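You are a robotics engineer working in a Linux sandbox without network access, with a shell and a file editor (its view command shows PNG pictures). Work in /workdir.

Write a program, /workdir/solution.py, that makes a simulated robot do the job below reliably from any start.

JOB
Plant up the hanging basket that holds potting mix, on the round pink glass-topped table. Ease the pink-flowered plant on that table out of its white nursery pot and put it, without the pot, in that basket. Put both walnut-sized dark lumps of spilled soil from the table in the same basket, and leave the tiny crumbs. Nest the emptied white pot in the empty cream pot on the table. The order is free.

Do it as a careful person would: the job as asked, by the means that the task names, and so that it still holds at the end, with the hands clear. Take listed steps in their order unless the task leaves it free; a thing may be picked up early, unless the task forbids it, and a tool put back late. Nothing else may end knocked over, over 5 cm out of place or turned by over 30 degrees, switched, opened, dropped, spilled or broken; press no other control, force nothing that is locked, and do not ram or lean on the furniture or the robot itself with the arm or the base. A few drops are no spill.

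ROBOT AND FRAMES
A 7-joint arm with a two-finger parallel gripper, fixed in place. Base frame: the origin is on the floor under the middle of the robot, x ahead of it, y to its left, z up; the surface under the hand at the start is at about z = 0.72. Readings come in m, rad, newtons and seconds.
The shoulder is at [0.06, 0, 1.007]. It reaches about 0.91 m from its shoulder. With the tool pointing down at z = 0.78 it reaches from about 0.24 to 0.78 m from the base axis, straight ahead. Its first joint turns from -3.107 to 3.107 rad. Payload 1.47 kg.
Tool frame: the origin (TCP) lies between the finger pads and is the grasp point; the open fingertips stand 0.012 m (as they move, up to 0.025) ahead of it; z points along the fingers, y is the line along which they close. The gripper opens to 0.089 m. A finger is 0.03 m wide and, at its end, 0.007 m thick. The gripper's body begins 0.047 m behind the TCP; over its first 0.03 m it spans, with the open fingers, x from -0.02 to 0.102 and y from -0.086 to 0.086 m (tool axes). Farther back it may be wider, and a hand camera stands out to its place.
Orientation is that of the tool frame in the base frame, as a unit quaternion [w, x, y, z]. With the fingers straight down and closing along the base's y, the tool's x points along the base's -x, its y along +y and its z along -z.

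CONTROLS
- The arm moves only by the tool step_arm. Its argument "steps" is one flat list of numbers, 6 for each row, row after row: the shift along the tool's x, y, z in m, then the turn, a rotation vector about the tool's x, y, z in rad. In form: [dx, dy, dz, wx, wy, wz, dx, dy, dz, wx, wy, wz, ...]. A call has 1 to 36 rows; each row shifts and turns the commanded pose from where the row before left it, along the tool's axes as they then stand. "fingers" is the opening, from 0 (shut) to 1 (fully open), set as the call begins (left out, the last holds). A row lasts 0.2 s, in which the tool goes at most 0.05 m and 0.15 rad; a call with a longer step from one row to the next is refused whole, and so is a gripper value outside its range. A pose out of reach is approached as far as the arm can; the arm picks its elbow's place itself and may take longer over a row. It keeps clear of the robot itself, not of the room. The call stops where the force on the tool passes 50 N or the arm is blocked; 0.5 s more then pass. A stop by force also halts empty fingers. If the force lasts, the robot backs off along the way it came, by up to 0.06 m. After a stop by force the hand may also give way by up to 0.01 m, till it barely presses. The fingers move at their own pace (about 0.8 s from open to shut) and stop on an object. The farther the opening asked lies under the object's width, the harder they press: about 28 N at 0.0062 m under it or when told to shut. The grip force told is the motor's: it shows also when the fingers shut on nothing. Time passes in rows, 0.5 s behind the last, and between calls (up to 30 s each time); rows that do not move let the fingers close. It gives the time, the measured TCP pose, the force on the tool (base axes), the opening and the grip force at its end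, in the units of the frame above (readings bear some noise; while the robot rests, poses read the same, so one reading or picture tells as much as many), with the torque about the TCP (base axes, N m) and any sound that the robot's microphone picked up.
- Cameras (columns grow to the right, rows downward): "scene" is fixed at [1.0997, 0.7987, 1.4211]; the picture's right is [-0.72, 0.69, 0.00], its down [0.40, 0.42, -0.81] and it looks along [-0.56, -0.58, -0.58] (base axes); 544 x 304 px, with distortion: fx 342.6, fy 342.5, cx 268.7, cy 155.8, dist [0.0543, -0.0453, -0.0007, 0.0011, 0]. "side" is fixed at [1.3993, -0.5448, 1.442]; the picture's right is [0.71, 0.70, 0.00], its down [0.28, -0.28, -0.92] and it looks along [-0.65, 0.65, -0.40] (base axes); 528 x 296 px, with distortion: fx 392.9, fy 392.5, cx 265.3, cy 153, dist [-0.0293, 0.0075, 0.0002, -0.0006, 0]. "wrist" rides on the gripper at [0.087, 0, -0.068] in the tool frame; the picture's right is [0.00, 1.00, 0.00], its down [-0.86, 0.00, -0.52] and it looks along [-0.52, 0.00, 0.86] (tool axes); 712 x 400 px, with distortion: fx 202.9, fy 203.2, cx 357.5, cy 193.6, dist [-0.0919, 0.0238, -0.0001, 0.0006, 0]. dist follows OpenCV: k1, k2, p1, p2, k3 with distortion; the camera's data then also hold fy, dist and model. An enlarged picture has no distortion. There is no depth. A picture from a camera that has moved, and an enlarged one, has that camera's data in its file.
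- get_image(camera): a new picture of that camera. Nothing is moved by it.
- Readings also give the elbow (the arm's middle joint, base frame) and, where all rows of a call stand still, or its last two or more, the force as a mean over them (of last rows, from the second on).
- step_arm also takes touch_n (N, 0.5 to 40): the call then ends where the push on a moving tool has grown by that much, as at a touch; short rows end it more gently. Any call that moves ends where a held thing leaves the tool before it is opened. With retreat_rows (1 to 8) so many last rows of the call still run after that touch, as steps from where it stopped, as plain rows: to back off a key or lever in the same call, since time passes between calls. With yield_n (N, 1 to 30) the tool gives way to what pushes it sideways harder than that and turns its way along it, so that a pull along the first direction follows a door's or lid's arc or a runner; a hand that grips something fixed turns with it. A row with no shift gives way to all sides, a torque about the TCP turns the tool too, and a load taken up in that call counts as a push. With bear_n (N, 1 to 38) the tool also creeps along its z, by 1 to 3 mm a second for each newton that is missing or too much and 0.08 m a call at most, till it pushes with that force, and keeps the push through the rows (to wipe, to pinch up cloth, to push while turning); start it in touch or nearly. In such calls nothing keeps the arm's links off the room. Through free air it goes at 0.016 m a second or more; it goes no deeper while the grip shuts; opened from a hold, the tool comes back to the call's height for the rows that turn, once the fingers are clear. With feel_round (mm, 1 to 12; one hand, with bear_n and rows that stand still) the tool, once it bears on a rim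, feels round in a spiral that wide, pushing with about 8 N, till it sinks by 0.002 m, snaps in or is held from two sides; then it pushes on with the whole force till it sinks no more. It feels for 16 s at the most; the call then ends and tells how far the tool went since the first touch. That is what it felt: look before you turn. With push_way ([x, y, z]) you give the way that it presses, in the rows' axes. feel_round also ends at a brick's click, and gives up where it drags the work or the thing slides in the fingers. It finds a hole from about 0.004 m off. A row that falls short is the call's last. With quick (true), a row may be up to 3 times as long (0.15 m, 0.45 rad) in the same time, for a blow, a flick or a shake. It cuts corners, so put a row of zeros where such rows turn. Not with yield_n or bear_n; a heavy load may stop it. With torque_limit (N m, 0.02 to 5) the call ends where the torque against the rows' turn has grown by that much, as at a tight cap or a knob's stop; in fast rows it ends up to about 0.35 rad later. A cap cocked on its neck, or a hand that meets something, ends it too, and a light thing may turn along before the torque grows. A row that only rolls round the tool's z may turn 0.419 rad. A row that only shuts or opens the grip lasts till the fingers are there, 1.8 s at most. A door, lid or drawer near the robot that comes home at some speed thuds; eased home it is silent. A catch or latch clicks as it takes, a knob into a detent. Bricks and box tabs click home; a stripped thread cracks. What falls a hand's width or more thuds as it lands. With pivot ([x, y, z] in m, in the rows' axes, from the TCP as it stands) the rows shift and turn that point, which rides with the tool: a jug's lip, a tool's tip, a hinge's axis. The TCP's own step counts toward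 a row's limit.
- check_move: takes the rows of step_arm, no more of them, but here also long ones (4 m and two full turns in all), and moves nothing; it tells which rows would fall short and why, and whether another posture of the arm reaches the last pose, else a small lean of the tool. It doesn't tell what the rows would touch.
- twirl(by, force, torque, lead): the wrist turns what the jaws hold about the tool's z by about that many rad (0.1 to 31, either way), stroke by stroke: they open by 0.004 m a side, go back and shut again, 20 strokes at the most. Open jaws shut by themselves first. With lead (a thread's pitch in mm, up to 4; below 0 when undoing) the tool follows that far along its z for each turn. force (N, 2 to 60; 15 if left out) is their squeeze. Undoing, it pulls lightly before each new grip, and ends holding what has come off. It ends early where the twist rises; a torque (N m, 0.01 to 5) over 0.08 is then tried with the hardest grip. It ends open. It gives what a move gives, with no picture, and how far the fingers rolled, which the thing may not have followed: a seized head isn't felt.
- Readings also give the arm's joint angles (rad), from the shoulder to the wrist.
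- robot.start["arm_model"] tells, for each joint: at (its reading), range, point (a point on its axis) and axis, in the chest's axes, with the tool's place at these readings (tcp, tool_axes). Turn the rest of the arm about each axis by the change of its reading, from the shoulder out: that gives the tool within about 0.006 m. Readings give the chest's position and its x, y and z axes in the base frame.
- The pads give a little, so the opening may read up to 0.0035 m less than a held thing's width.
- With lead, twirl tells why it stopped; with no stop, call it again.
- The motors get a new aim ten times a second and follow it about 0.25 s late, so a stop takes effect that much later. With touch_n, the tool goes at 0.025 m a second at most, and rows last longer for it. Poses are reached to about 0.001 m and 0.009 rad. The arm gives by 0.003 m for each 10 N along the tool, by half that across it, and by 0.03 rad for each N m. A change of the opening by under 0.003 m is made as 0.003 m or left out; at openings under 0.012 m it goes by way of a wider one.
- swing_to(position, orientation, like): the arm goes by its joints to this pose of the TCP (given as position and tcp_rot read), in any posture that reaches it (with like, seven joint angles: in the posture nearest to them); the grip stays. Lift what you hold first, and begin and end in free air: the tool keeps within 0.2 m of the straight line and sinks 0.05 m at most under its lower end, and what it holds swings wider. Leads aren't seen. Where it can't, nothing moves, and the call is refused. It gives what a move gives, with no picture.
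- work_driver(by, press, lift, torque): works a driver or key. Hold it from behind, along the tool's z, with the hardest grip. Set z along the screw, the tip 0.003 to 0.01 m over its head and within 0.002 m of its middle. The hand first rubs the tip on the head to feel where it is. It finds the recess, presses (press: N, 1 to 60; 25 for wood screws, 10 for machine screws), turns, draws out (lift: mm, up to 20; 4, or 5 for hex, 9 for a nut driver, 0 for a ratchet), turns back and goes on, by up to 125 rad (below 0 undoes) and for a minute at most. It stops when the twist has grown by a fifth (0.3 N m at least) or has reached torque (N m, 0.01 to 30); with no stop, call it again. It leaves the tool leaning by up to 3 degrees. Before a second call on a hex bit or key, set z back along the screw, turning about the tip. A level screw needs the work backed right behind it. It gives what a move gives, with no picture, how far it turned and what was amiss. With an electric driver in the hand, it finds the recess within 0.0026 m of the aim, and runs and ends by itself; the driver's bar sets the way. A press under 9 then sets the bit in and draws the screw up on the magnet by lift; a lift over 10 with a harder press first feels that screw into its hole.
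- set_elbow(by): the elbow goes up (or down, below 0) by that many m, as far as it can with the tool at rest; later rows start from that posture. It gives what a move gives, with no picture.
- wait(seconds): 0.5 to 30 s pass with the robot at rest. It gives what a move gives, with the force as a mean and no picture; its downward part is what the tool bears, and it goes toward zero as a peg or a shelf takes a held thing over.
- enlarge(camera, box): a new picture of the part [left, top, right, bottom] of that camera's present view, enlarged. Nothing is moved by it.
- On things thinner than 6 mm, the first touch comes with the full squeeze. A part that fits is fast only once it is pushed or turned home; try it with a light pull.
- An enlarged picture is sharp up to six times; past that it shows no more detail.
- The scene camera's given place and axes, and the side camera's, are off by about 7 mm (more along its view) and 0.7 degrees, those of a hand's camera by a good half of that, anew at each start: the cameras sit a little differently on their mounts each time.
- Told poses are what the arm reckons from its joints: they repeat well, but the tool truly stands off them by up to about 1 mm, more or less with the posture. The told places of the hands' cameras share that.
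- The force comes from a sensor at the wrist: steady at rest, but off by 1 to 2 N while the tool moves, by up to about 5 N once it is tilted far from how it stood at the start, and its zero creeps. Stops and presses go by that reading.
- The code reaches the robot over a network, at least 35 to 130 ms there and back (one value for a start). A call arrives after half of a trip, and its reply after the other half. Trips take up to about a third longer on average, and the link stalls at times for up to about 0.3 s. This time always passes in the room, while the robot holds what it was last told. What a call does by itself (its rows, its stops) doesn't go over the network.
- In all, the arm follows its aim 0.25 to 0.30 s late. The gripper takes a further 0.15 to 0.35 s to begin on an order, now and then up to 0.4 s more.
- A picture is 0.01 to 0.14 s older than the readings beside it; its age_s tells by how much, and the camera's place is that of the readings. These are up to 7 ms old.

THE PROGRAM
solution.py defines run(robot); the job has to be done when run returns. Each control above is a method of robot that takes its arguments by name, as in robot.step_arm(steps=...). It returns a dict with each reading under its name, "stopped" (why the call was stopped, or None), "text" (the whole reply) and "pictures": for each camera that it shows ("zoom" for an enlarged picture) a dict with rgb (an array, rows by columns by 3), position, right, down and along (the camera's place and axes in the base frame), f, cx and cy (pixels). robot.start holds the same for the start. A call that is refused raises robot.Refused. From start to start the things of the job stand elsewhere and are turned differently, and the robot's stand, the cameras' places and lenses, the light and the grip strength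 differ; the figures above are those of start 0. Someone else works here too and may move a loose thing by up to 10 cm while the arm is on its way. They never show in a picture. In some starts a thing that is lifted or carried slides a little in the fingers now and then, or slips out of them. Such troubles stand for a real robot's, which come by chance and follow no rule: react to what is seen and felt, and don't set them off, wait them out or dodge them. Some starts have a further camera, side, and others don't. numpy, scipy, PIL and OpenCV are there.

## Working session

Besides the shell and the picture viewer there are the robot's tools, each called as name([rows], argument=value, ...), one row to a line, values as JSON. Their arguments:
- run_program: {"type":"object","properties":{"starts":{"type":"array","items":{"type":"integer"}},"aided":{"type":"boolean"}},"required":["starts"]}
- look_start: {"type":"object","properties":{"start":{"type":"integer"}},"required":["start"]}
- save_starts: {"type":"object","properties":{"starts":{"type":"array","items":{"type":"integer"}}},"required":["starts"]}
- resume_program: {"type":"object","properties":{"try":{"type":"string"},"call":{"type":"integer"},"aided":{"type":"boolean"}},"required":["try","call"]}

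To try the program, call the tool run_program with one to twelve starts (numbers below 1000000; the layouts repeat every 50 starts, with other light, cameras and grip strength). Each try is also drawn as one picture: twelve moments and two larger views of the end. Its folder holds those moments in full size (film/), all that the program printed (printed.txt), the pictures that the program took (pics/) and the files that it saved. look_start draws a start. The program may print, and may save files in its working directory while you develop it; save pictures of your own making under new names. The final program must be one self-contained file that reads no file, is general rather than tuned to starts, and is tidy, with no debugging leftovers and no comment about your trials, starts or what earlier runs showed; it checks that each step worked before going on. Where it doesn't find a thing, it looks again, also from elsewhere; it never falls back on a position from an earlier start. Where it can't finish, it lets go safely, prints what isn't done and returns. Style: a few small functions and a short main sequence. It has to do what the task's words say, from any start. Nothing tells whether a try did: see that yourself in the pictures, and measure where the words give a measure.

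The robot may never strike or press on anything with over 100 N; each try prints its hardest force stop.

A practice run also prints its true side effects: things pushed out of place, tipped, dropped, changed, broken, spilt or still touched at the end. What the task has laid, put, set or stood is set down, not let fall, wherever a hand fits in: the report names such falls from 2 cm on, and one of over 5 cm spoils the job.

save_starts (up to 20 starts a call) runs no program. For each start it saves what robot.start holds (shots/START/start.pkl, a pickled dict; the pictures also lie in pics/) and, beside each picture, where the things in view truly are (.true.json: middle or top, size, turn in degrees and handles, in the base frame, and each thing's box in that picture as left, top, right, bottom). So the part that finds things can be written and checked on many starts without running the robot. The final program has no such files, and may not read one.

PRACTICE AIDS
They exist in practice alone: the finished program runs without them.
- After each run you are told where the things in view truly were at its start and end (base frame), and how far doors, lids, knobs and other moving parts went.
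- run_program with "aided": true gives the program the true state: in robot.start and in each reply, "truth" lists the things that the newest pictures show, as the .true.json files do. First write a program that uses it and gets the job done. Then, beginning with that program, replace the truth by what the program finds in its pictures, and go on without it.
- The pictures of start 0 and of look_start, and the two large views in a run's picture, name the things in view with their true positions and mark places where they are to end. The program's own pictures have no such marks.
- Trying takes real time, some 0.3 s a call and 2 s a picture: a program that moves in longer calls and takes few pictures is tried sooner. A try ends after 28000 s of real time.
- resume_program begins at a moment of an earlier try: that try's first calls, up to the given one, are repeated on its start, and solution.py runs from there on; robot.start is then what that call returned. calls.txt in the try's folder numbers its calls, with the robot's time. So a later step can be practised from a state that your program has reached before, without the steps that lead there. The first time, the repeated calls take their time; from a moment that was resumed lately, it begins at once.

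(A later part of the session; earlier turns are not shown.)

```bash
cd /workdir; cat src/a_core.py
```

```text
"""Plant up the hanging basket.

The foliage gives the fingers no hold, so the plant is unpotted as a gardener would: the pot is
tipped over the table and drawn off the root ball, which is then lifted by its sides.
"""
from contextlib import suppress

import cv2
import numpy as np
from scipy.spatial.transform import Rotation, Slerp

UP = np.array([0.0, 0.0, 1.0])
TABLE = 0.72
OPEN = 0.089
POT_FOOT, POT_RIM, POT_HEIGHT = 0.0375, 0.0535, 0.122
BALL_FOOT, BALL_TOP, BALL_HEIGHT = 0.033, 0.0455, 0.105
BASKET_RIM, BASKET_HEIGHT = 0.187, 0.155
GLASS, TABLE_RIM = 0.29, 0.306
LYING, NESTED = 69, 0.036
TRAVEL = 1.07


class Setback(Exception):
    """A step did not work; it can be tried again after a new look."""


class Slip(Setback):
    """The held thing has left the fingers."""


# ---------------------------------------------------------------- geometry (angles in degrees)

def unit(v):
    return v / np.linalg.norm(v)


def heading(azimuth):
    return np.array([np.cos(np.radians(azimuth)), np.sin(np.radians(azimuth)), 0.0])


def azimuth_of(v):
    return np.degrees(np.arctan2(v[1], v[0]))


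def wrapped(angle):
    return (angle + 180) % 360 - 180


def turn(axis, angle):
    return Rotation.from_rotvec(np.radians(angle) * np.asarray(axis, float)).as_matrix()


def at_height(p, z):
    return np.array([p[0], p[1], z])


def apart(a, b):
    return np.hypot(a[0] - b[0], a[1] - b[1])


def above(place):
    """The nearest point to a place that the arm reaches with ease at the height of travel."""
    radius = np.hypot(place[0], place[1])
    return at_height(np.asarray(place) * np.clip(radius, 0.34, 0.66) / radius, TRAVEL)


def tool(azimuth, pitch=0.0, roll=0.0):
    """Fingers down, then raised by pitch towards the azimuth; the camera is behind or below."""
    return turn(UP, azimuth) @ turn([0, 1, 0], 180 - pitch) @ turn(UP, roll)


def leaning(azimuth, tilt):
    """A thing's axes (forward, left, own up) when it is tipped towards the azimuth."""
    return turn(UP, azimuth) @ turn([0, 1, 0], tilt)


def rotation_vector(matrix):
    return Rotation.from_matrix(matrix).as_rotvec()


# ---------------------------------------------------------------- arm

class Kinematics:
    def __init__(self, start):
        model = start["arm_model"]
        self.zero = np.array(model["at"])
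        self.limits = np.array(model["range"])
        self.points = np.array(model["point"]) + start["chest position"]
        self.axes = np.array([unit(np.array(a)) for a in model["axis"]])
        self.tcp = np.array(model["tcp"]) + start["chest position"]
        self.frame = Rotation.from_quat(np.roll(start["tcp_rot"], -1)).as_matrix()

    def forward(self, joints):
        R, t, points, axes = np.eye(3), np.zeros(3), [], []
        turns = Rotation.from_rotvec(self.axes * (joints - self.zero)[:, None]).as_matrix()
        for step, point, axis in zip(turns, self.points, self.axes):
            points.append(R @ point + t)
            axes.append(R @ axis)
            t, R = t + R @ (point - step @ point), R @ step
        return R @ self.tcp + t, R @ self.frame, np.array(points), np.array(axes)

    def solve(self, joints, p, R, rounds):
        joints, ease = np.array(joints, float), np.array([1, 1, 0.3, 1, 1, 1, 1])
        for _ in range(rounds):
            now, frame, points, axes = self.forward(joints)
            error = np.r_[p - now, 0.3 * rotation_vector(R @ frame.T)]
            J = np.vstack([np.cross(axes, now - points).T, 0.3 * axes.T]) * ease
            step = ease * (J.T @ np.linalg.solve(J @ J.T + 1e-4 * np.eye(6), error))
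            joints += step * min(1, 0.4 / max(np.abs(step).max(), 1e-9))
        return joints, np.linalg.norm(error)

    def posture(self, p, R):
        """The joint angles of the elbow-up arm at the pose, and how far it stays off the pose."""
        joints = np.array([np.arctan2(p[1], p[0]), 0.4, 0, 1.7, 0, 1.05, 0])
        joints[6] = swing_and_twist(self.forward(joints)[1], R)[1]
        joints, error = self.solve(joints, p, R, 16)
        joints[6] = np.radians(wrapped(np.degrees(joints[6])))
        return joints, error

    def reaches(self, p, R):
        joints, error = self.posture(p, R)
        room = np.minimum(joints - self.limits[:, 0], self.limits[:, 1] - joints)
        return error < 0.002 and room.min() > 0.15 and room[6] > 0.45 and joints[3] > 0.75


def swing_and_twist(R0, R1):
    """The turn from R0 to R1 as a swing of the tool's z and a twist about it (rad)."""
    normal = np.cross(R0[:, 2], R1[:, 2])
    size = np.linalg.norm(normal)
    swing = normal / max(size, 1e-9) * np.arctan2(size, R0[:, 2] @ R1[:, 2])
    return swing, rotation_vector((Rotation.from_rotvec(swing).as_matrix() @ R0).T @ R1)[2]


class Arm:
    def __init__(self, robot):
        self.robot = robot
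        self.kinematics = Kinematics(robot.start)
        self.read(robot.start)

    def read(self, reply):
        self.p = np.array(reply["position"])
        self.R = Rotation.from_quat(np.roll(reply["tcp_rot"], -1)).as_matrix()
        self.joints = np.array(reply["joint angles"])
        self.force = np.array(reply["ft_force"])
        self.torque = np.array(reply["wrist_torque"])
        self.width, self.squeeze = reply["grip_width"], reply["finger_force"]

    def way(self, poses, step, sweep):
        """Poses a short step apart, from here on; the wrist rolls the way that avoids its stop."""
        way, joints = [(self.p, self.R)], self.joints
        for p1, R1 in poses:
            p0, R0 = way[-1]
            swing, twist = swing_and_twist(R0, R1)

            def pose(s):
                swung = Rotation.from_rotvec(s * swing).as_matrix() @ R0
                return p0 + s * (p1 - p0), swung @ turn(UP, np.degrees(s * twist))

            for s in np.linspace(0, 1, 7)[1:]:
                joints, _ = self.kinematics.solve(joints, *pose(s), 2)
            if abs(joints[6]) > np.pi + 0.1 and abs(twist) > 0.3:
                other_way = 2 * np.pi * np.sign(joints[6])
                twist, joints[6] = twist - other_way, joints[6] - other_way
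            angle = np.hypot(np.linalg.norm(swing), twist)
            count = int(np.ceil(max(np.linalg.norm(p1 - p0) / step, angle / sweep) - 1e-6))
            way += [pose(s) for s in np.linspace(0, 1, count + 1)[1:]]
        return way

    def off(self, pose):
        p, R = pose
        return np.linalg.norm(self.p - p) + 0.15 * np.linalg.norm(rotation_vector(self.R.T @ R))

    def follow(self, poses, step=0.04, sweep=0.13, **options):
        """Move through the poses. Returns whether a touch that was asked for ended the move."""
        way = self.way(poses, step, sweep)
        while len(way) > 1:
            rows = [np.r_[Ra.T @ (pb - pa), rotation_vector(Ra.T @ Rb)]
                    for (pa, Ra), (pb, Rb) in zip(way[:36], way[1:37])]
            reply = self.robot.step_arm(steps=np.ravel(rows).tolist(), **options)
            self.read(reply)
            stop, done = reply["stopped"] or "", len(rows)
            if "touch_n" in options and "changed by" in stop:
                return True
            if "left the tool" in stop:
                self.rest()
                if not self.holds():
                    raise Slip("it slipped out of the fingers")
                nearest = min(range(done + 1), key=lambda k: self.off(way[k]))
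                way = self.way(way[min(nearest + 1, len(way) - 1):], 1.1 * step, 1.1 * sweep)
            elif stop:
                raise Setback(stop)
            else:
                way = way[done:]
        if self.off(poses[-1]) > 0.02:
            raise Setback("the arm fell short")
        return False

    def go(self, p, R=None, **options):
        return self.follow([(np.array(p), self.R if R is None else R)], **options)

    def lower(self, z, force):
        """Go straight down till something is felt, to the height z at most."""
        return self.go(at_height(self.p, z), step=0.004, touch_n=force)

    def grip(self, width):
        before = self.width
        self.read(self.robot.step_arm(steps=[0.0] * 6, fingers=float(np.clip(width / OPEN, 0, 1))))
        if abs(self.width - before) < 0.0015 < abs(self.width - width):
            self.rest()

    def holds(self):
        return self.squeeze > 1.2 and self.width > 0.002

    def rest(self, seconds=0.5):
        self.read(self.robot.wait(seconds=seconds))

    def load(self):
        self.rest()
        return -self.force[2]

    def travel(self, p, R, opening):
        """With the hand empty: rise above everything on the table, swing over, and come down."""
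        if self.p[2] < TRAVEL - 0.02:
            self.go(above(self.p))
        try:
            self.read(self.robot.swing_to(position=above(p).tolist(),
                                          orientation=np.roll(Rotation.from_matrix(R).as_quat(), 1).tolist(),
                                          like=self.kinematics.posture(above(p), R)[0].tolist()))
        except self.robot.Refused:
            self.go(above(p), R)
        self.go(p, R, fingers=opening / OPEN)


# ---------------------------------------------------------------- room for the hand

def hand_balls(width):
    """Balls (x, y, z, radius in the tool frame) that cover the hand and its camera."""
    y = width / 2
    pairs = [(0, y, 0.003, 0.016), (0, y + 0.015, -0.03, 0.02), (0, 0.03 + 0.8 * y, -0.06, 0.021)]
    return np.array(pairs + [(x, -y, z, r) for x, y, z, r in pairs] + [
        (0, 0, -0.065, 0.03), (0, 0, -0.11, 0.055), (0, 0, -0.16, 0.055), (0, 0, -0.21, 0.055),
        (0.05, 0, -0.085, 0.018), (0.087, 0, -0.075, 0.022)])


def clearance(poses, width, obstacles):
    """The least gap, along the way, between the hand and rings (middle, radii, heights over the table)."""
    knots, times = np.arange(len(poses)), np.linspace(0, len(poses) - 1, 6 * len(poses) - 5)
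    places = np.array([np.interp(times, knots, along) for along in zip(*(p for p, _ in poses))]).T
    frames = Slerp(knots, Rotation.from_matrix([R for _, R in poses]))(times).as_matrix()
    balls, gap = hand_balls(width), np.inf
    points = places[:, None] + balls[:, :3] @ frames.transpose(0, 2, 1)
    for middle, inner, outer, low, high in obstacles:
        r, z = np.linalg.norm(points[..., :2] - middle[:2], axis=2), points[..., 2] - TABLE
        out = np.array([np.maximum(inner - r if inner else -1, r - outer), np.maximum(low - z, z - high)])
        distance = np.linalg.norm(np.maximum(out, 0), axis=0) + np.minimum(out.max(axis=0), 0)
        gap = min(gap, (distance - balls[:, 3]).min())
    return gap


def best_way(arm, ways, width, obstacles, enough, least=-0.008):
    """Of (cost, poses) pairs, the reachable poses that best weigh cost against room (in mm)."""
    gaps = [clearance(poses, width, obstacles) for _, poses in ways]
    ranks = [cost - 1000 * (min(gap, enough) + 3 * min(gap, 0)) for (cost, _), gap in zip(ways, gaps)]
    for k in np.argsort(ranks):
        poses = ways[k][1]
        if gaps[k] > least and all(arm.kinematics.reaches(*pose) for pose in (poses[0], poses[-1])):
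            return poses
    raise Setback("there is no room for the hand")


def drawn_back(p, R, distance, straight):
    """The pose at a distance along a way out that runs straight back for a stretch and then up."""
    return p - min(distance, straight) * R[:, 2] + max(distance - straight, 0) * UP, R
```

```bash
cd /workdir; cat src/c_task.py
```

```text
# ---------------------------------------------------------------- what is where

class Job:
    """The arm, and where the things were last seen. A thing's place is the middle of its foot."""

    def __init__(self, robot):
        self.robot, self.arm = robot, Arm(robot)
        self.table, _ = find_table([View(picture) for picture in robot.start["pictures"].values()])
        self.basket = self.ahead = self.lane = self.plant = self.branch = self.cream_home = None
        self.pots, self.clods, self.gathered = {}, [], 0

    def spot(self, distance, angle):
        """A place on the table, by its distance from the middle and its angle from the basket."""
        return self.table + distance * heading(self.ahead + angle)

    def hulls(self, *but):
        things = {"basket": [placed(1.03 * BASKET, self.basket)]}
        things.update({name: [placed(1.12 * POT, foot - 0.01 * UP)] for name, foot in self.pots.items()})
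        if self.plant:
            things["plant"] = [placed(1.1 * BALL, *self.plant)]
        return [hull for name, hulls in things.items() if name not in but for hull in hulls]

    def obstacles(self, *but):
        rings = [(self.basket, *ring) for ring in ((0.165, 0.192, 0.13, 0.157), (0.14, 0.175, 0.09, 0.13), (0, 0.15, 0, 0.06))]
        rings += [(foot, 0, *ring) for name, foot in self.pots.items() if name not in but
                  for ring in ((0.046, 0, 0.07), (POT_RIM, 0.07, POT_HEIGHT + foot[2] - TABLE))]
        rings += [(clod, 0, 0.022, 0, 0.03) for clod in self.clods]
        foot, axes = self.plant
        if axes[2, 2] < 0.8:
            return rings + [(foot + 0.17 * axes[:, 2], 0, 0.11, 0, 0.22), (foot + 0.055 * axes[:, 2], 0, 0.055, 0, 0.1)]
        return rings + [(foot, 0, radius, low + foot[2] - TABLE, high + foot[2] - TABLE)
                        for radius, low, high in ((0.085, 0.122, 0.25), (0.105, 0.135, 0.215), (0.125, 0.145, 0.18))]

    def view(self):
        self.arm.rest()
        picture = self.robot.get_image(camera="wrist")["pictures"]["wrist"]
        hand = [placed(part, self.arm.p, self.arm.R) for part in hand_parts(self.arm.width)]
        return View(picture).classify(self.table, hand)

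    def close_view(self, view, place):
        column, row = np.clip(view.pixels(place), 36, np.array(view.size[::-1]) - 37).astype(int).tolist()
        reply = self.robot.enlarge(camera="wrist", box=[column - 36, row - 36, column + 36, row + 36])
        return View(reply["pictures"]["zoom"])

    def sides(self, target):
        first = np.copysign(80, self.arm.joints[6])
        return azimuth_of(target) + np.array([first, -first, 180, 125, -125])

    def look(self, see, target, back, azimuths):
        """View the target from one side after another; tells whether `see` found what it looks for."""
        views = []
        for azimuth in azimuths:
            self.arm.travel(above(target - back * heading(azimuth)), tool(azimuth), OPEN)
            views.append(self.view())
            if len(views) > 1 and see(views[-2:]):
                return True
        return False

    def find(self, see, target, back=0.04, azimuths=None):
        if not self.look(see, target, back, self.sides(target) if azimuths is None else azimuths):
            raise Setback("it is not to be seen from any side")

    def see_table(self, views):
        self.table, ring = find_table(views)
        self.basket, share = find_upright(Evidence(views, "basket"), BASKET, self.table, 0.26)
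        self.ahead, self.lane = azimuth_of(self.basket - self.table), azimuth_of(self.basket) + 42
        self.pots, self.plant = {}, None
        return ring > 0.1 and share > 0.12 and self.see_potted(views) and self.see_pot(views, "cream", self.table, GLASS)

    def see_potted(self, views):
        foot, share = find_upright(Evidence(views, "leaves", self.hulls("white", "plant")), LEAVES, self.table, GLASS)
        if not self.see_pot(views, "white", foot, 0.03, 0.025):
            self.pots["white"] = foot
        self.plant = (self.pots["white"], np.eye(3))
        return share > 0.25

    def see_pot(self, views, name, near, radius, least=0.25):
        others = self.hulls(name, *(["plant"] if self.plant and apart(self.plant[0], near) < 0.04 else []))
        foot, share = find_upright(Evidence(views, "pot", others), POT, near, radius, near[2])
        if share > least:
            self.pots[name] = foot
        return share > least

    def see_clods(self, views):
        self.clods = find_clods(Evidence(views, "clod", self.hulls()), self.table)
        return bool(self.clods)

    def see_ball(self, views):
        foot, axes, share = find_lying(Evidence(views, "ball", self.hulls("plant")), BALL, LYING, self.table, GLASS)
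        if share < 0.25:
            return False
        self.plant = (foot, axes)
        self.branch = find_branch(Evidence(views, "leaves"), foot, axes)
        return True

    def see_pots(self, views):
        return all(self.see_pot(views, name, self.pots[name], 0.12) for name in ("white", "cream"))

    def see_planted(self, views):
        foot, share = find_upright(Evidence(views, "leaves"), LEAVES, self.basket, 0.25, TABLE + 0.06)
        return share > 0.2 and apart(foot, self.basket) < BASKET_RIM


def stand_clear(job):
    """Set down whatever is held, let go of it, and draw the hand back."""
    arm = job.arm
    if arm.holds():
        with suppress(Setback):
            arm.lower(TABLE + 0.025, 2.5)
        arm.grip(arm.width + 0.015)
    if arm.p[2] < TRAVEL - 0.05:
        with suppress(Setback):
            arm.go(arm.p - 0.14 * arm.R[:, 2], step=0.012)


def survey(job):
    job.find(job.see_table, job.table, 0.15)
    return True


# ---------------------------------------------------------------- the lumps of soil

def measure_clod(job, clod):
    """A lump's place, and a function that gives the width of its firm core in a level direction."""
    azimuth = job.sides(clod)[0]
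    camera = clod + 0.03 * heading(azimuth_of(clod - job.pots["white"]))
    job.arm.travel(above(camera + 0.087 * heading(azimuth)), tool(azimuth), OPEN)
    view = job.view()
    seen = [c for c in find_clods(Evidence([view], "clod", job.hulls()), job.table) if apart(c, clod) < 0.02]
    if not seen:
        return clod, lambda across: 0.04
    spread = clod_spread(job.close_view(view, seen[0]), seen[0])
    least = np.linalg.eigvalsh(spread)[0]
    core = np.interp(4 * np.sqrt(least), (0.031, 0.039, 0.046), (0.028, 0.0368, 0.039))
    return (clod + seen[0]) / 2, lambda across: core * min((across[:2] @ spread @ across[:2] / least) ** 0.75, 1.22)


def grasp_clod(job, clod):
    """Take a lump across its narrow way, where it does not turn in the fingers."""
    arm = job.arm
    clod, width = measure_clod(job, clod)

    def way(azimuth, pitch, straight):
        reach = 0.024 * np.cos(np.radians(pitch)) + 0.013 * np.sin(np.radians(abs(pitch)))
        place, R = at_height(clod, TABLE + 0.003 + reach), tool(azimuth, pitch)
        poses = [drawn_back(place, R, distance, straight) for distance in (0.3, 0.2, 0.11, 0.06, 0.03, 0)]
        return abs(pitch) / 6 + 3000 * width(heading(azimuth + 90)) - 5 * straight, poses

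    ways = [way(azimuth, pitch, straight) for azimuth in range(0, 360, 10)
            for pitch in range(-48, 41, 8) for straight in (0.03, 0.11, 0.2)]
    poses = best_way(arm, ways, 0.06, job.obstacles(), 0.01)
    place, R = poses[-1]
    arm.travel(*poses[0], 0.062)
    arm.follow(poses[1:4])
    if Evidence([job.view()], "clod", job.hulls()).share(placed(CLOD, clod)) < -0.2:
        failure = "the lump is no longer there"
    elif arm.follow(poses[4:], step=0.005, touch_n=3) and arm.p[2] > place[2] + 0.005:
        failure = "something is under the fingers"
    elif close_on_clod(arm, width(R[:, 1])):
        return
    else:
        failure = "missed the lump"
    arm.follow([pose for pose in poses[::-1] if pose[0][2] > arm.p[2] + 0.005])
    raise Setback(failure)


def close_on_clod(arm, width):
    """Fingers that barely touch can jolt a lump apart, so each try closes firmly from well open."""
    for opening in np.arange(width - 0.0046, 0.018, -0.003):
        arm.grip(opening)
        if arm.width - opening > 0.0014 and arm.squeeze > 2.5:
            return True
        arm.grip(opening + 0.016)
    return False


def carry_clod(job, angle):
    """Carry the lump gently and low towards the basket, over its rim, and down onto the mix."""
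    arm, place = job.arm, job.basket + 0.098 * heading(job.lane + angle)
    start, R, azimuth = arm.p + 0.006 * UP, arm.R, azimuth_of(-arm.R[:, 0])

    def way_over(straight, share, gate, z):
        back = start - straight * R[:, 2]
        low = at_height(back, max(back[2], TABLE + 0.06))
        near = low + share * at_height(job.spot(0.14, 218) - low, 0)
        poses = [(p, R) for p in (start, back, low, near, at_height(near, z))]
        return 20 * straight - 3 * share + 40 * z + 10 * gate[0], poses + [(at_height(job.spot(*gate), z), tool(azimuth))]

    def way_in(azimuth, pitch):
        poses = [over[-1]] + [(at_height(place, z), tool(azimuth, pitch)) for z in (0.93, 0.88, 0.825)]
        return abs(pitch) / 10 + np.linalg.norm(rotation_vector(poses[0][1].T @ poses[1][1])) / 2, poses

    over = best_way(arm, [way_over(straight, share, gate, z) for straight in (0.024, 0.11, 0.2) for share in (0, 0.3, 0.6, 1)
                          for gate in ((0.05, 240), (0.12, 260)) for z in (0.93, 1.01)], 0.04, job.obstacles(), 0.012, -1)
    down = best_way(arm, [way_in(azimuth, pitch) for azimuth in range(0, 360, 15) for pitch in range(-24, 25, 12)],
                    0.055, job.obstacles(), 0.008, -1)
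    arm.follow(over[:-1], step=0.013)
    arm.follow(down[:-1], step=0.03)
    if not arm.holds():
        raise Setback("the fingers are empty")
    for _ in range(2):
        arm.lower(0.8, 1.2)
        arm.rest(1)
    arm.grip(arm.width + 0.01)
    arm.go(*down[1])


def gather_clod(job):
    sides = job.sides(job.table)
    if not job.look(job.see_clods, job.table, 0.15, sides if job.gathered < 2 else sides[:2]):
        return job.gathered >= 2
    clearest = job.clods[:max(1, 2 - job.gathered)]
    grasp_clod(job, job.clods.pop(np.argmax([apart(clod, job.pots["white"]) for clod in clearest])))
    try:
        carry_clod(job, 78 + 36 * (job.gathered % 2))
    except Slip:
        if apart(job.arm.p, job.basket) > 0.16:
            raise
    job.gathered += 1
    return False


# ---------------------------------------------------------------- unpotting

def side_grasp(forward, up, dip, roll, azimuth=0):
    """A grasp from the side, as the place and frame of the tool in the thing's own axes."""
    return forward * heading(azimuth) + up * UP, tool(azimuth, 90 - dip, roll)


def held(place, axes, grasp, point=(0, 0)):
    """The tool pose that brings a point (forward, up) of a held thing with these axes to a place."""
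    offset, frame = grasp
    return place + axes @ (offset - [point[0], 0, point[1]]), axes @ frame


def grasp_potted(job):
    """Come in under the leaves, rolled so that the camera passes them, and take the pot's sides."""
    arm, azimuth = job.arm, job.ahead + 74.6

    def pose(back, rise, dip, roll=0):
        return job.pots["white"] - back * heading(azimuth) + (0.038 + rise) * UP, tool(azimuth, 90 - dip, 180 + roll)

    def see_again(within):
        before = job.pots["white"]
        if not job.see_pot([job.view()], "white", before, 0.02, 0.2) or apart(before, job.pots["white"]) > within:
            arm.follow([pose(0.15, 0.03, 17, 50), pose(0.19, 0.12, 35, 25)], step=0.02)
            raise Setback("the plant is no longer there")

    arm.travel(*pose(0.19, 0.29, 90), 0)
    arm.follow([pose(0.19, 0.12, 35, 25), pose(0.15, 0.03, 17, 50)])
    see_again(0.03)
    arm.follow([pose(0.15, 0.03, 17, 50), pose(0.075, 0.005, 17, 50), pose(0.075, 0, 12)], step=0.02, sweep=0.08)
    see_again(0.012)
    arm.grip(OPEN)
    arm.go(*pose(0.03, 0, 12), step=0.004)
    arm.go(*pose(-0.01, 0, 12), step=0.0012)
    arm.grip(0.078)
    if not arm.holds():
        raise Setback("missed the pot")
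    arm.go(arm.p + 0.02 * UP, step=0.01)


def pour(job, steeper):
    """Tip the pot till the leaves lie on the table, and draw it back off the root ball."""
    arm = job.arm
    grasp = side_grasp(-0.006, 0.036, 7.5, 180, HAND)
    spot, azimuth = job.spot(0.267, 178.5), job.ahead + 9.6

    def tipped(s):
        return held(spot + 0.02 * UP, leaning(azimuth + (65 - HAND) * (1 - s), 5 + 53 * s), grasp, (POT_FOOT, 0))

    arm.go(*tipped(0), step=0.02, sweep=0.08)
    arm.follow([tipped(s) for s in np.linspace(0, 1, 9)[1:]])
    for along, rise, tilt in POUR:
        mouth = spot + along * heading(azimuth) + rise * UP
        arm.go(*held(mouth, leaning(azimuth, tilt + steeper), grasp, (POT_RIM, POT_HEIGHT)), step=0.004, sweep=0.04)


def right_pot(job):
    """Bring the pot upright, just over a free place beside the plant."""
    grasp = side_grasp(-0.008, 0.04, 8, 180)
    spot, azimuth = job.spot(*STAND), job.ahead + 44.6
    job.arm.go(*held(spot + 0.15 * heading(azimuth + 135) + 0.07 * UP,
                     leaning(azimuth - 25, 55) @ turn(UP, 0.7 * HAND), grasp))
    job.arm.follow([held(spot - 0.03 * heading(azimuth) + 0.03 * UP, leaning(azimuth, 4), grasp),
                    held(spot + 0.02 * UP, leaning(azimuth, 4), grasp)])


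def stand_pot(job):
    arm, azimuth = job.arm, job.ahead + 44.6
    arm.lower(arm.p[2] - 0.035, 2)
    arm.grip(OPEN)
    start, R, u = arm.p, tool(azimuth, 72, 180), heading(azimuth)
    job.pots["white"] = job.spot(*STAND)
    arm.go(start - 0.008 * u - 0.008 * UP, R, step=0.004)
    arm.go(start - 0.09 * u - 0.008 * UP, R, step=0.008)
    arm.go(start - 0.12 * u + 0.2 * UP, tool(azimuth, 30, 180))


def unpot(job):
    job.find(job.see_potted, job.table, 0.15)
    grasp_potted(job)
    full = job.arm.load()
    for steeper in (0, 6, 12):
        pour(job, steeper)
        right_pot(job)
        if full - job.arm.load() > 1.7:
            job.plant = (job.spot(0.237, 177) + 0.03 * UP, leaning(job.ahead, LYING))
            stand_pot(job)
            return True
    stand_pot(job)
    return False


# ---------------------------------------------------------------- moving empty pots

def rim_pose(foot, side, flip, rise):
    """The pinch on the wall of a pot at the given side, the pads parallel to the wall."""
    R = turn(heading(side + 90), 7) @ tool(side + 90 * flip)
    return foot + (POT_RIM - 0.0025) * heading(side) + (POT_HEIGHT - 0.002 + rise) * UP, R


def pinch_pot(job, name, target, lift, turns):
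    """Pinch a pot's rim at a side where the hand has room all the way to the target."""
    arm, foot = job.arm, job.pots[name]

    def way(side, flip, other):
        poses = [rim_pose(foot, side, flip, rise) for rise in (0.16, 0.025, 0, lift + target[2] - foot[2])]
        poses += [rim_pose(target, other, flip, rise) for rise in (lift, 0)]
        return abs(other - side) / 30 + abs(wrapped(other - azimuth_of(-target))) / 60, poses

    ways = [way(side, flip, side + by) for side in range(0, 360, 15) for flip in (1, -1) for by in turns]
    poses = best_way(arm, ways, 0.03, job.obstacles("white", "cream"), 0.025)
    arm.travel(*poses[0], 0.032)
    arm.go(*poses[1])
    if not job.see_pot([job.view()], name, foot, 0.02, 0.15) or apart(foot, job.pots[name]) > 0.015:
        raise Setback("the pot is no longer there")
    if arm.go(*poses[2], step=0.005, touch_n=4):
        raise Setback("the fingers met the rim")
    arm.grip(0.012)
    arm.grip(0)
    if not arm.holds():
        arm.grip(0.03)
        raise Setback("missed the rim")
    return poses[3:]


def release_pot(job, name, foot):
    job.arm.grip(0.02)
    job.arm.go(job.arm.p - 0.1 * job.arm.R[:, 2])
    job.pots[name] = foot


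def shift_pot(job, name, target):
    """Move a pot, or two nested ones, just over the table without turning it."""
    arm = job.arm
    *poses, (home, _) = pinch_pot(job, name, target, 0.006, (0,))
    arm.follow(poses, step=0.012)
    arm.lower(home[2] - 0.008, 2)
    release_pot(job, name, target)


def make_room(job):
    """Move the cream pot aside if it stands where the plant is to be tipped out."""
    cream = job.pots["cream"]
    job.find(lambda views: job.see_pot(views, "cream", cream, 0.2), cream)
    cream = job.pots["cream"]
    if apart(cream, job.spot(*STAND)) > 0.125 and apart(cream, job.spot(0.1, 180)) > 0.17:
        return True
    if job.cream_home is None:
        job.cream_home = cream
    shift_pot(job, "cream", job.spot(0.22, 251))
    return False


def put_back(job):
    if job.cream_home is None:
        return True
    job.find(lambda views: job.see_pot(views, "white", job.pots["white"], 0.12), job.pots["white"])
    if apart(job.pots["white"], job.cream_home) < 0.02:
        return True
    shift_pot(job, "white", job.cream_home + NESTED * UP)
    return False


def nest(job):
    arm = job.arm
    job.find(job.see_pots, (job.pots["white"] + job.pots["cream"]) / 2)
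    target = job.pots["cream"] + NESTED * UP
    lifted, over, home = pinch_pot(job, "white", target, 0.105, (0, 30, -30, 60, -60))
    arm.go(*lifted, step=0.025)
    arm.go(*over, step=0.025, sweep=0.1)
    job.view()
    arm.go(home[0] + 0.04 * UP, home[1], step=0.015, touch_n=3)
    arm.lower(home[0][2] - 0.025, 3)
    release_pot(job, "white", target)
    del job.pots["cream"]
    return True


# ---------------------------------------------------------------- planting

def grasp_ball(job):
    """Slide the open fingers along the lying root ball from its foot, leaning off the trailing branch."""
    arm = job.arm
    lean = -np.sign(job.branch) * np.clip(85 - abs(job.branch), 0, 38)

    def pose(forward, up):
        foot, axes = job.plant
        return held(foot, axes @ turn(UP, -lean), side_grasp(forward, up, DIP, 0))

    arm.travel(*pose(-0.11, 0.01), OPEN)
    foot, axes = job.plant
    evidence = Evidence([job.view()], "ball", job.hulls("plant"))
    seen, _, share = find_lying(evidence, BALL, LYING, foot + BALL_HEIGHT / 2 * axes[:, 2], 0, [azimuth_of(axes[:, 2])])
    if share < 0.4 or apart(seen, foot) > 0.015:
        raise Setback("the plant is no longer there")
    arm.go(*pose(-0.045, 0.012), step=0.015)
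    arm.follow([pose(-0.005, 0.025), pose(-0.004, 0.045), pose(-0.004, GH + 0.008)], step=0.007)
    for width in np.arange(0.0798, 0.06, -0.0032):
        arm.grip(width)
        if arm.squeeze > 13:
            return
    raise Setback("missed the root ball")


def bed_in(job):
    """Right the plant, carry it over the basket, and work its root ball into the mix."""
    arm, axis = job.arm, job.plant[1][:, 2]
    grasp = side_grasp(-0.004, GH, DIP, 0)
    spot = job.basket + OFF * heading(job.lane)

    def pose(place, z, lean, twist=0):
        return held(at_height(place, z), leaning(job.lane + twist, lean), grasp)

    start, R, hinge = arm.p, arm.R, unit(np.cross(axis, UP))
    back = -0.05 * heading(azimuth_of(axis))
    arm.follow([(start + 0.1 * s * UP + min(4 * s, 1) * back, turn(hinge, s * LYING) @ R)
                for s in np.linspace(0, 0.95, 16)[1:]])
    arm.go(*pose(arm.p, 0.905, 4), step=0.02)
    arm.go(*pose(spot, 0.905, 4), step=0.025)
    arm.go(*pose(spot, 0.85, 12), step=0.012, sweep=0.06)
    arm.rest()
    load = arm.force[2]
    for _ in range(2):
        arm.lower(pose(spot, 0.795, 12)[0][2], 3)
        arm.rest()
    z = arm.p[2] - pose(spot, 0, 12)[0][2]
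    for lean in (12, 12, 11, 10, 8, 6):
        if z > 0.786 and arm.force[2] - load < 10:
            z -= 0.005
        arm.follow([pose(spot, z, lean, twist) for twist in (7, -7, 0)], sweep=0.07)
    job.plant = (at_height(spot, z), np.eye(3))
    start = arm.p
    arm.grip(OPEN)
    for back, rise, dip in EXIT:
        arm.go(start - back * heading(job.lane) + rise * UP, tool(job.lane, 90 - dip), step=0.007, sweep=0.05)


def find_plant(job):
    """View the lying plant from behind its foot, where the leaves hide neither ball nor branch."""
    for _ in range(2):
        foot, axes = job.plant
        job.find(job.see_ball, foot, 0.08, azimuth_of(axes[:, 2]) + np.array([50, -50, 180, 110, -110]))
        if apart(foot, job.plant[0]) < 0.04 and axes[:, 2] @ job.plant[1][:, 2] > 0.95:
            break


def plant_up(job):
    find_plant(job)
    grasp_ball(job)
    bed_in(job)
    return job.look(job.see_planted, job.basket, 0.1, job.sides(job.basket))


# ---------------------------------------------------------------- the job

def persist(job, step, tries):
    """Run a step till it reports that it is done."""
    for _ in range(tries):
        try:
            if step(job):
                return True
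        except Setback as why:
            print(f"{step.__name__}: {why}")
            stand_clear(job)
    return False


def main(robot):
    job = Job(robot)
    for step, tries in ((survey, 2), (gather_clod, 9), (make_room, 3), (unpot, 2), (nest, 2), (plant_up, 2), (put_back, 3)):
        if not persist(job, step, tries):
            print("not done:", step.__name__)
            break
```

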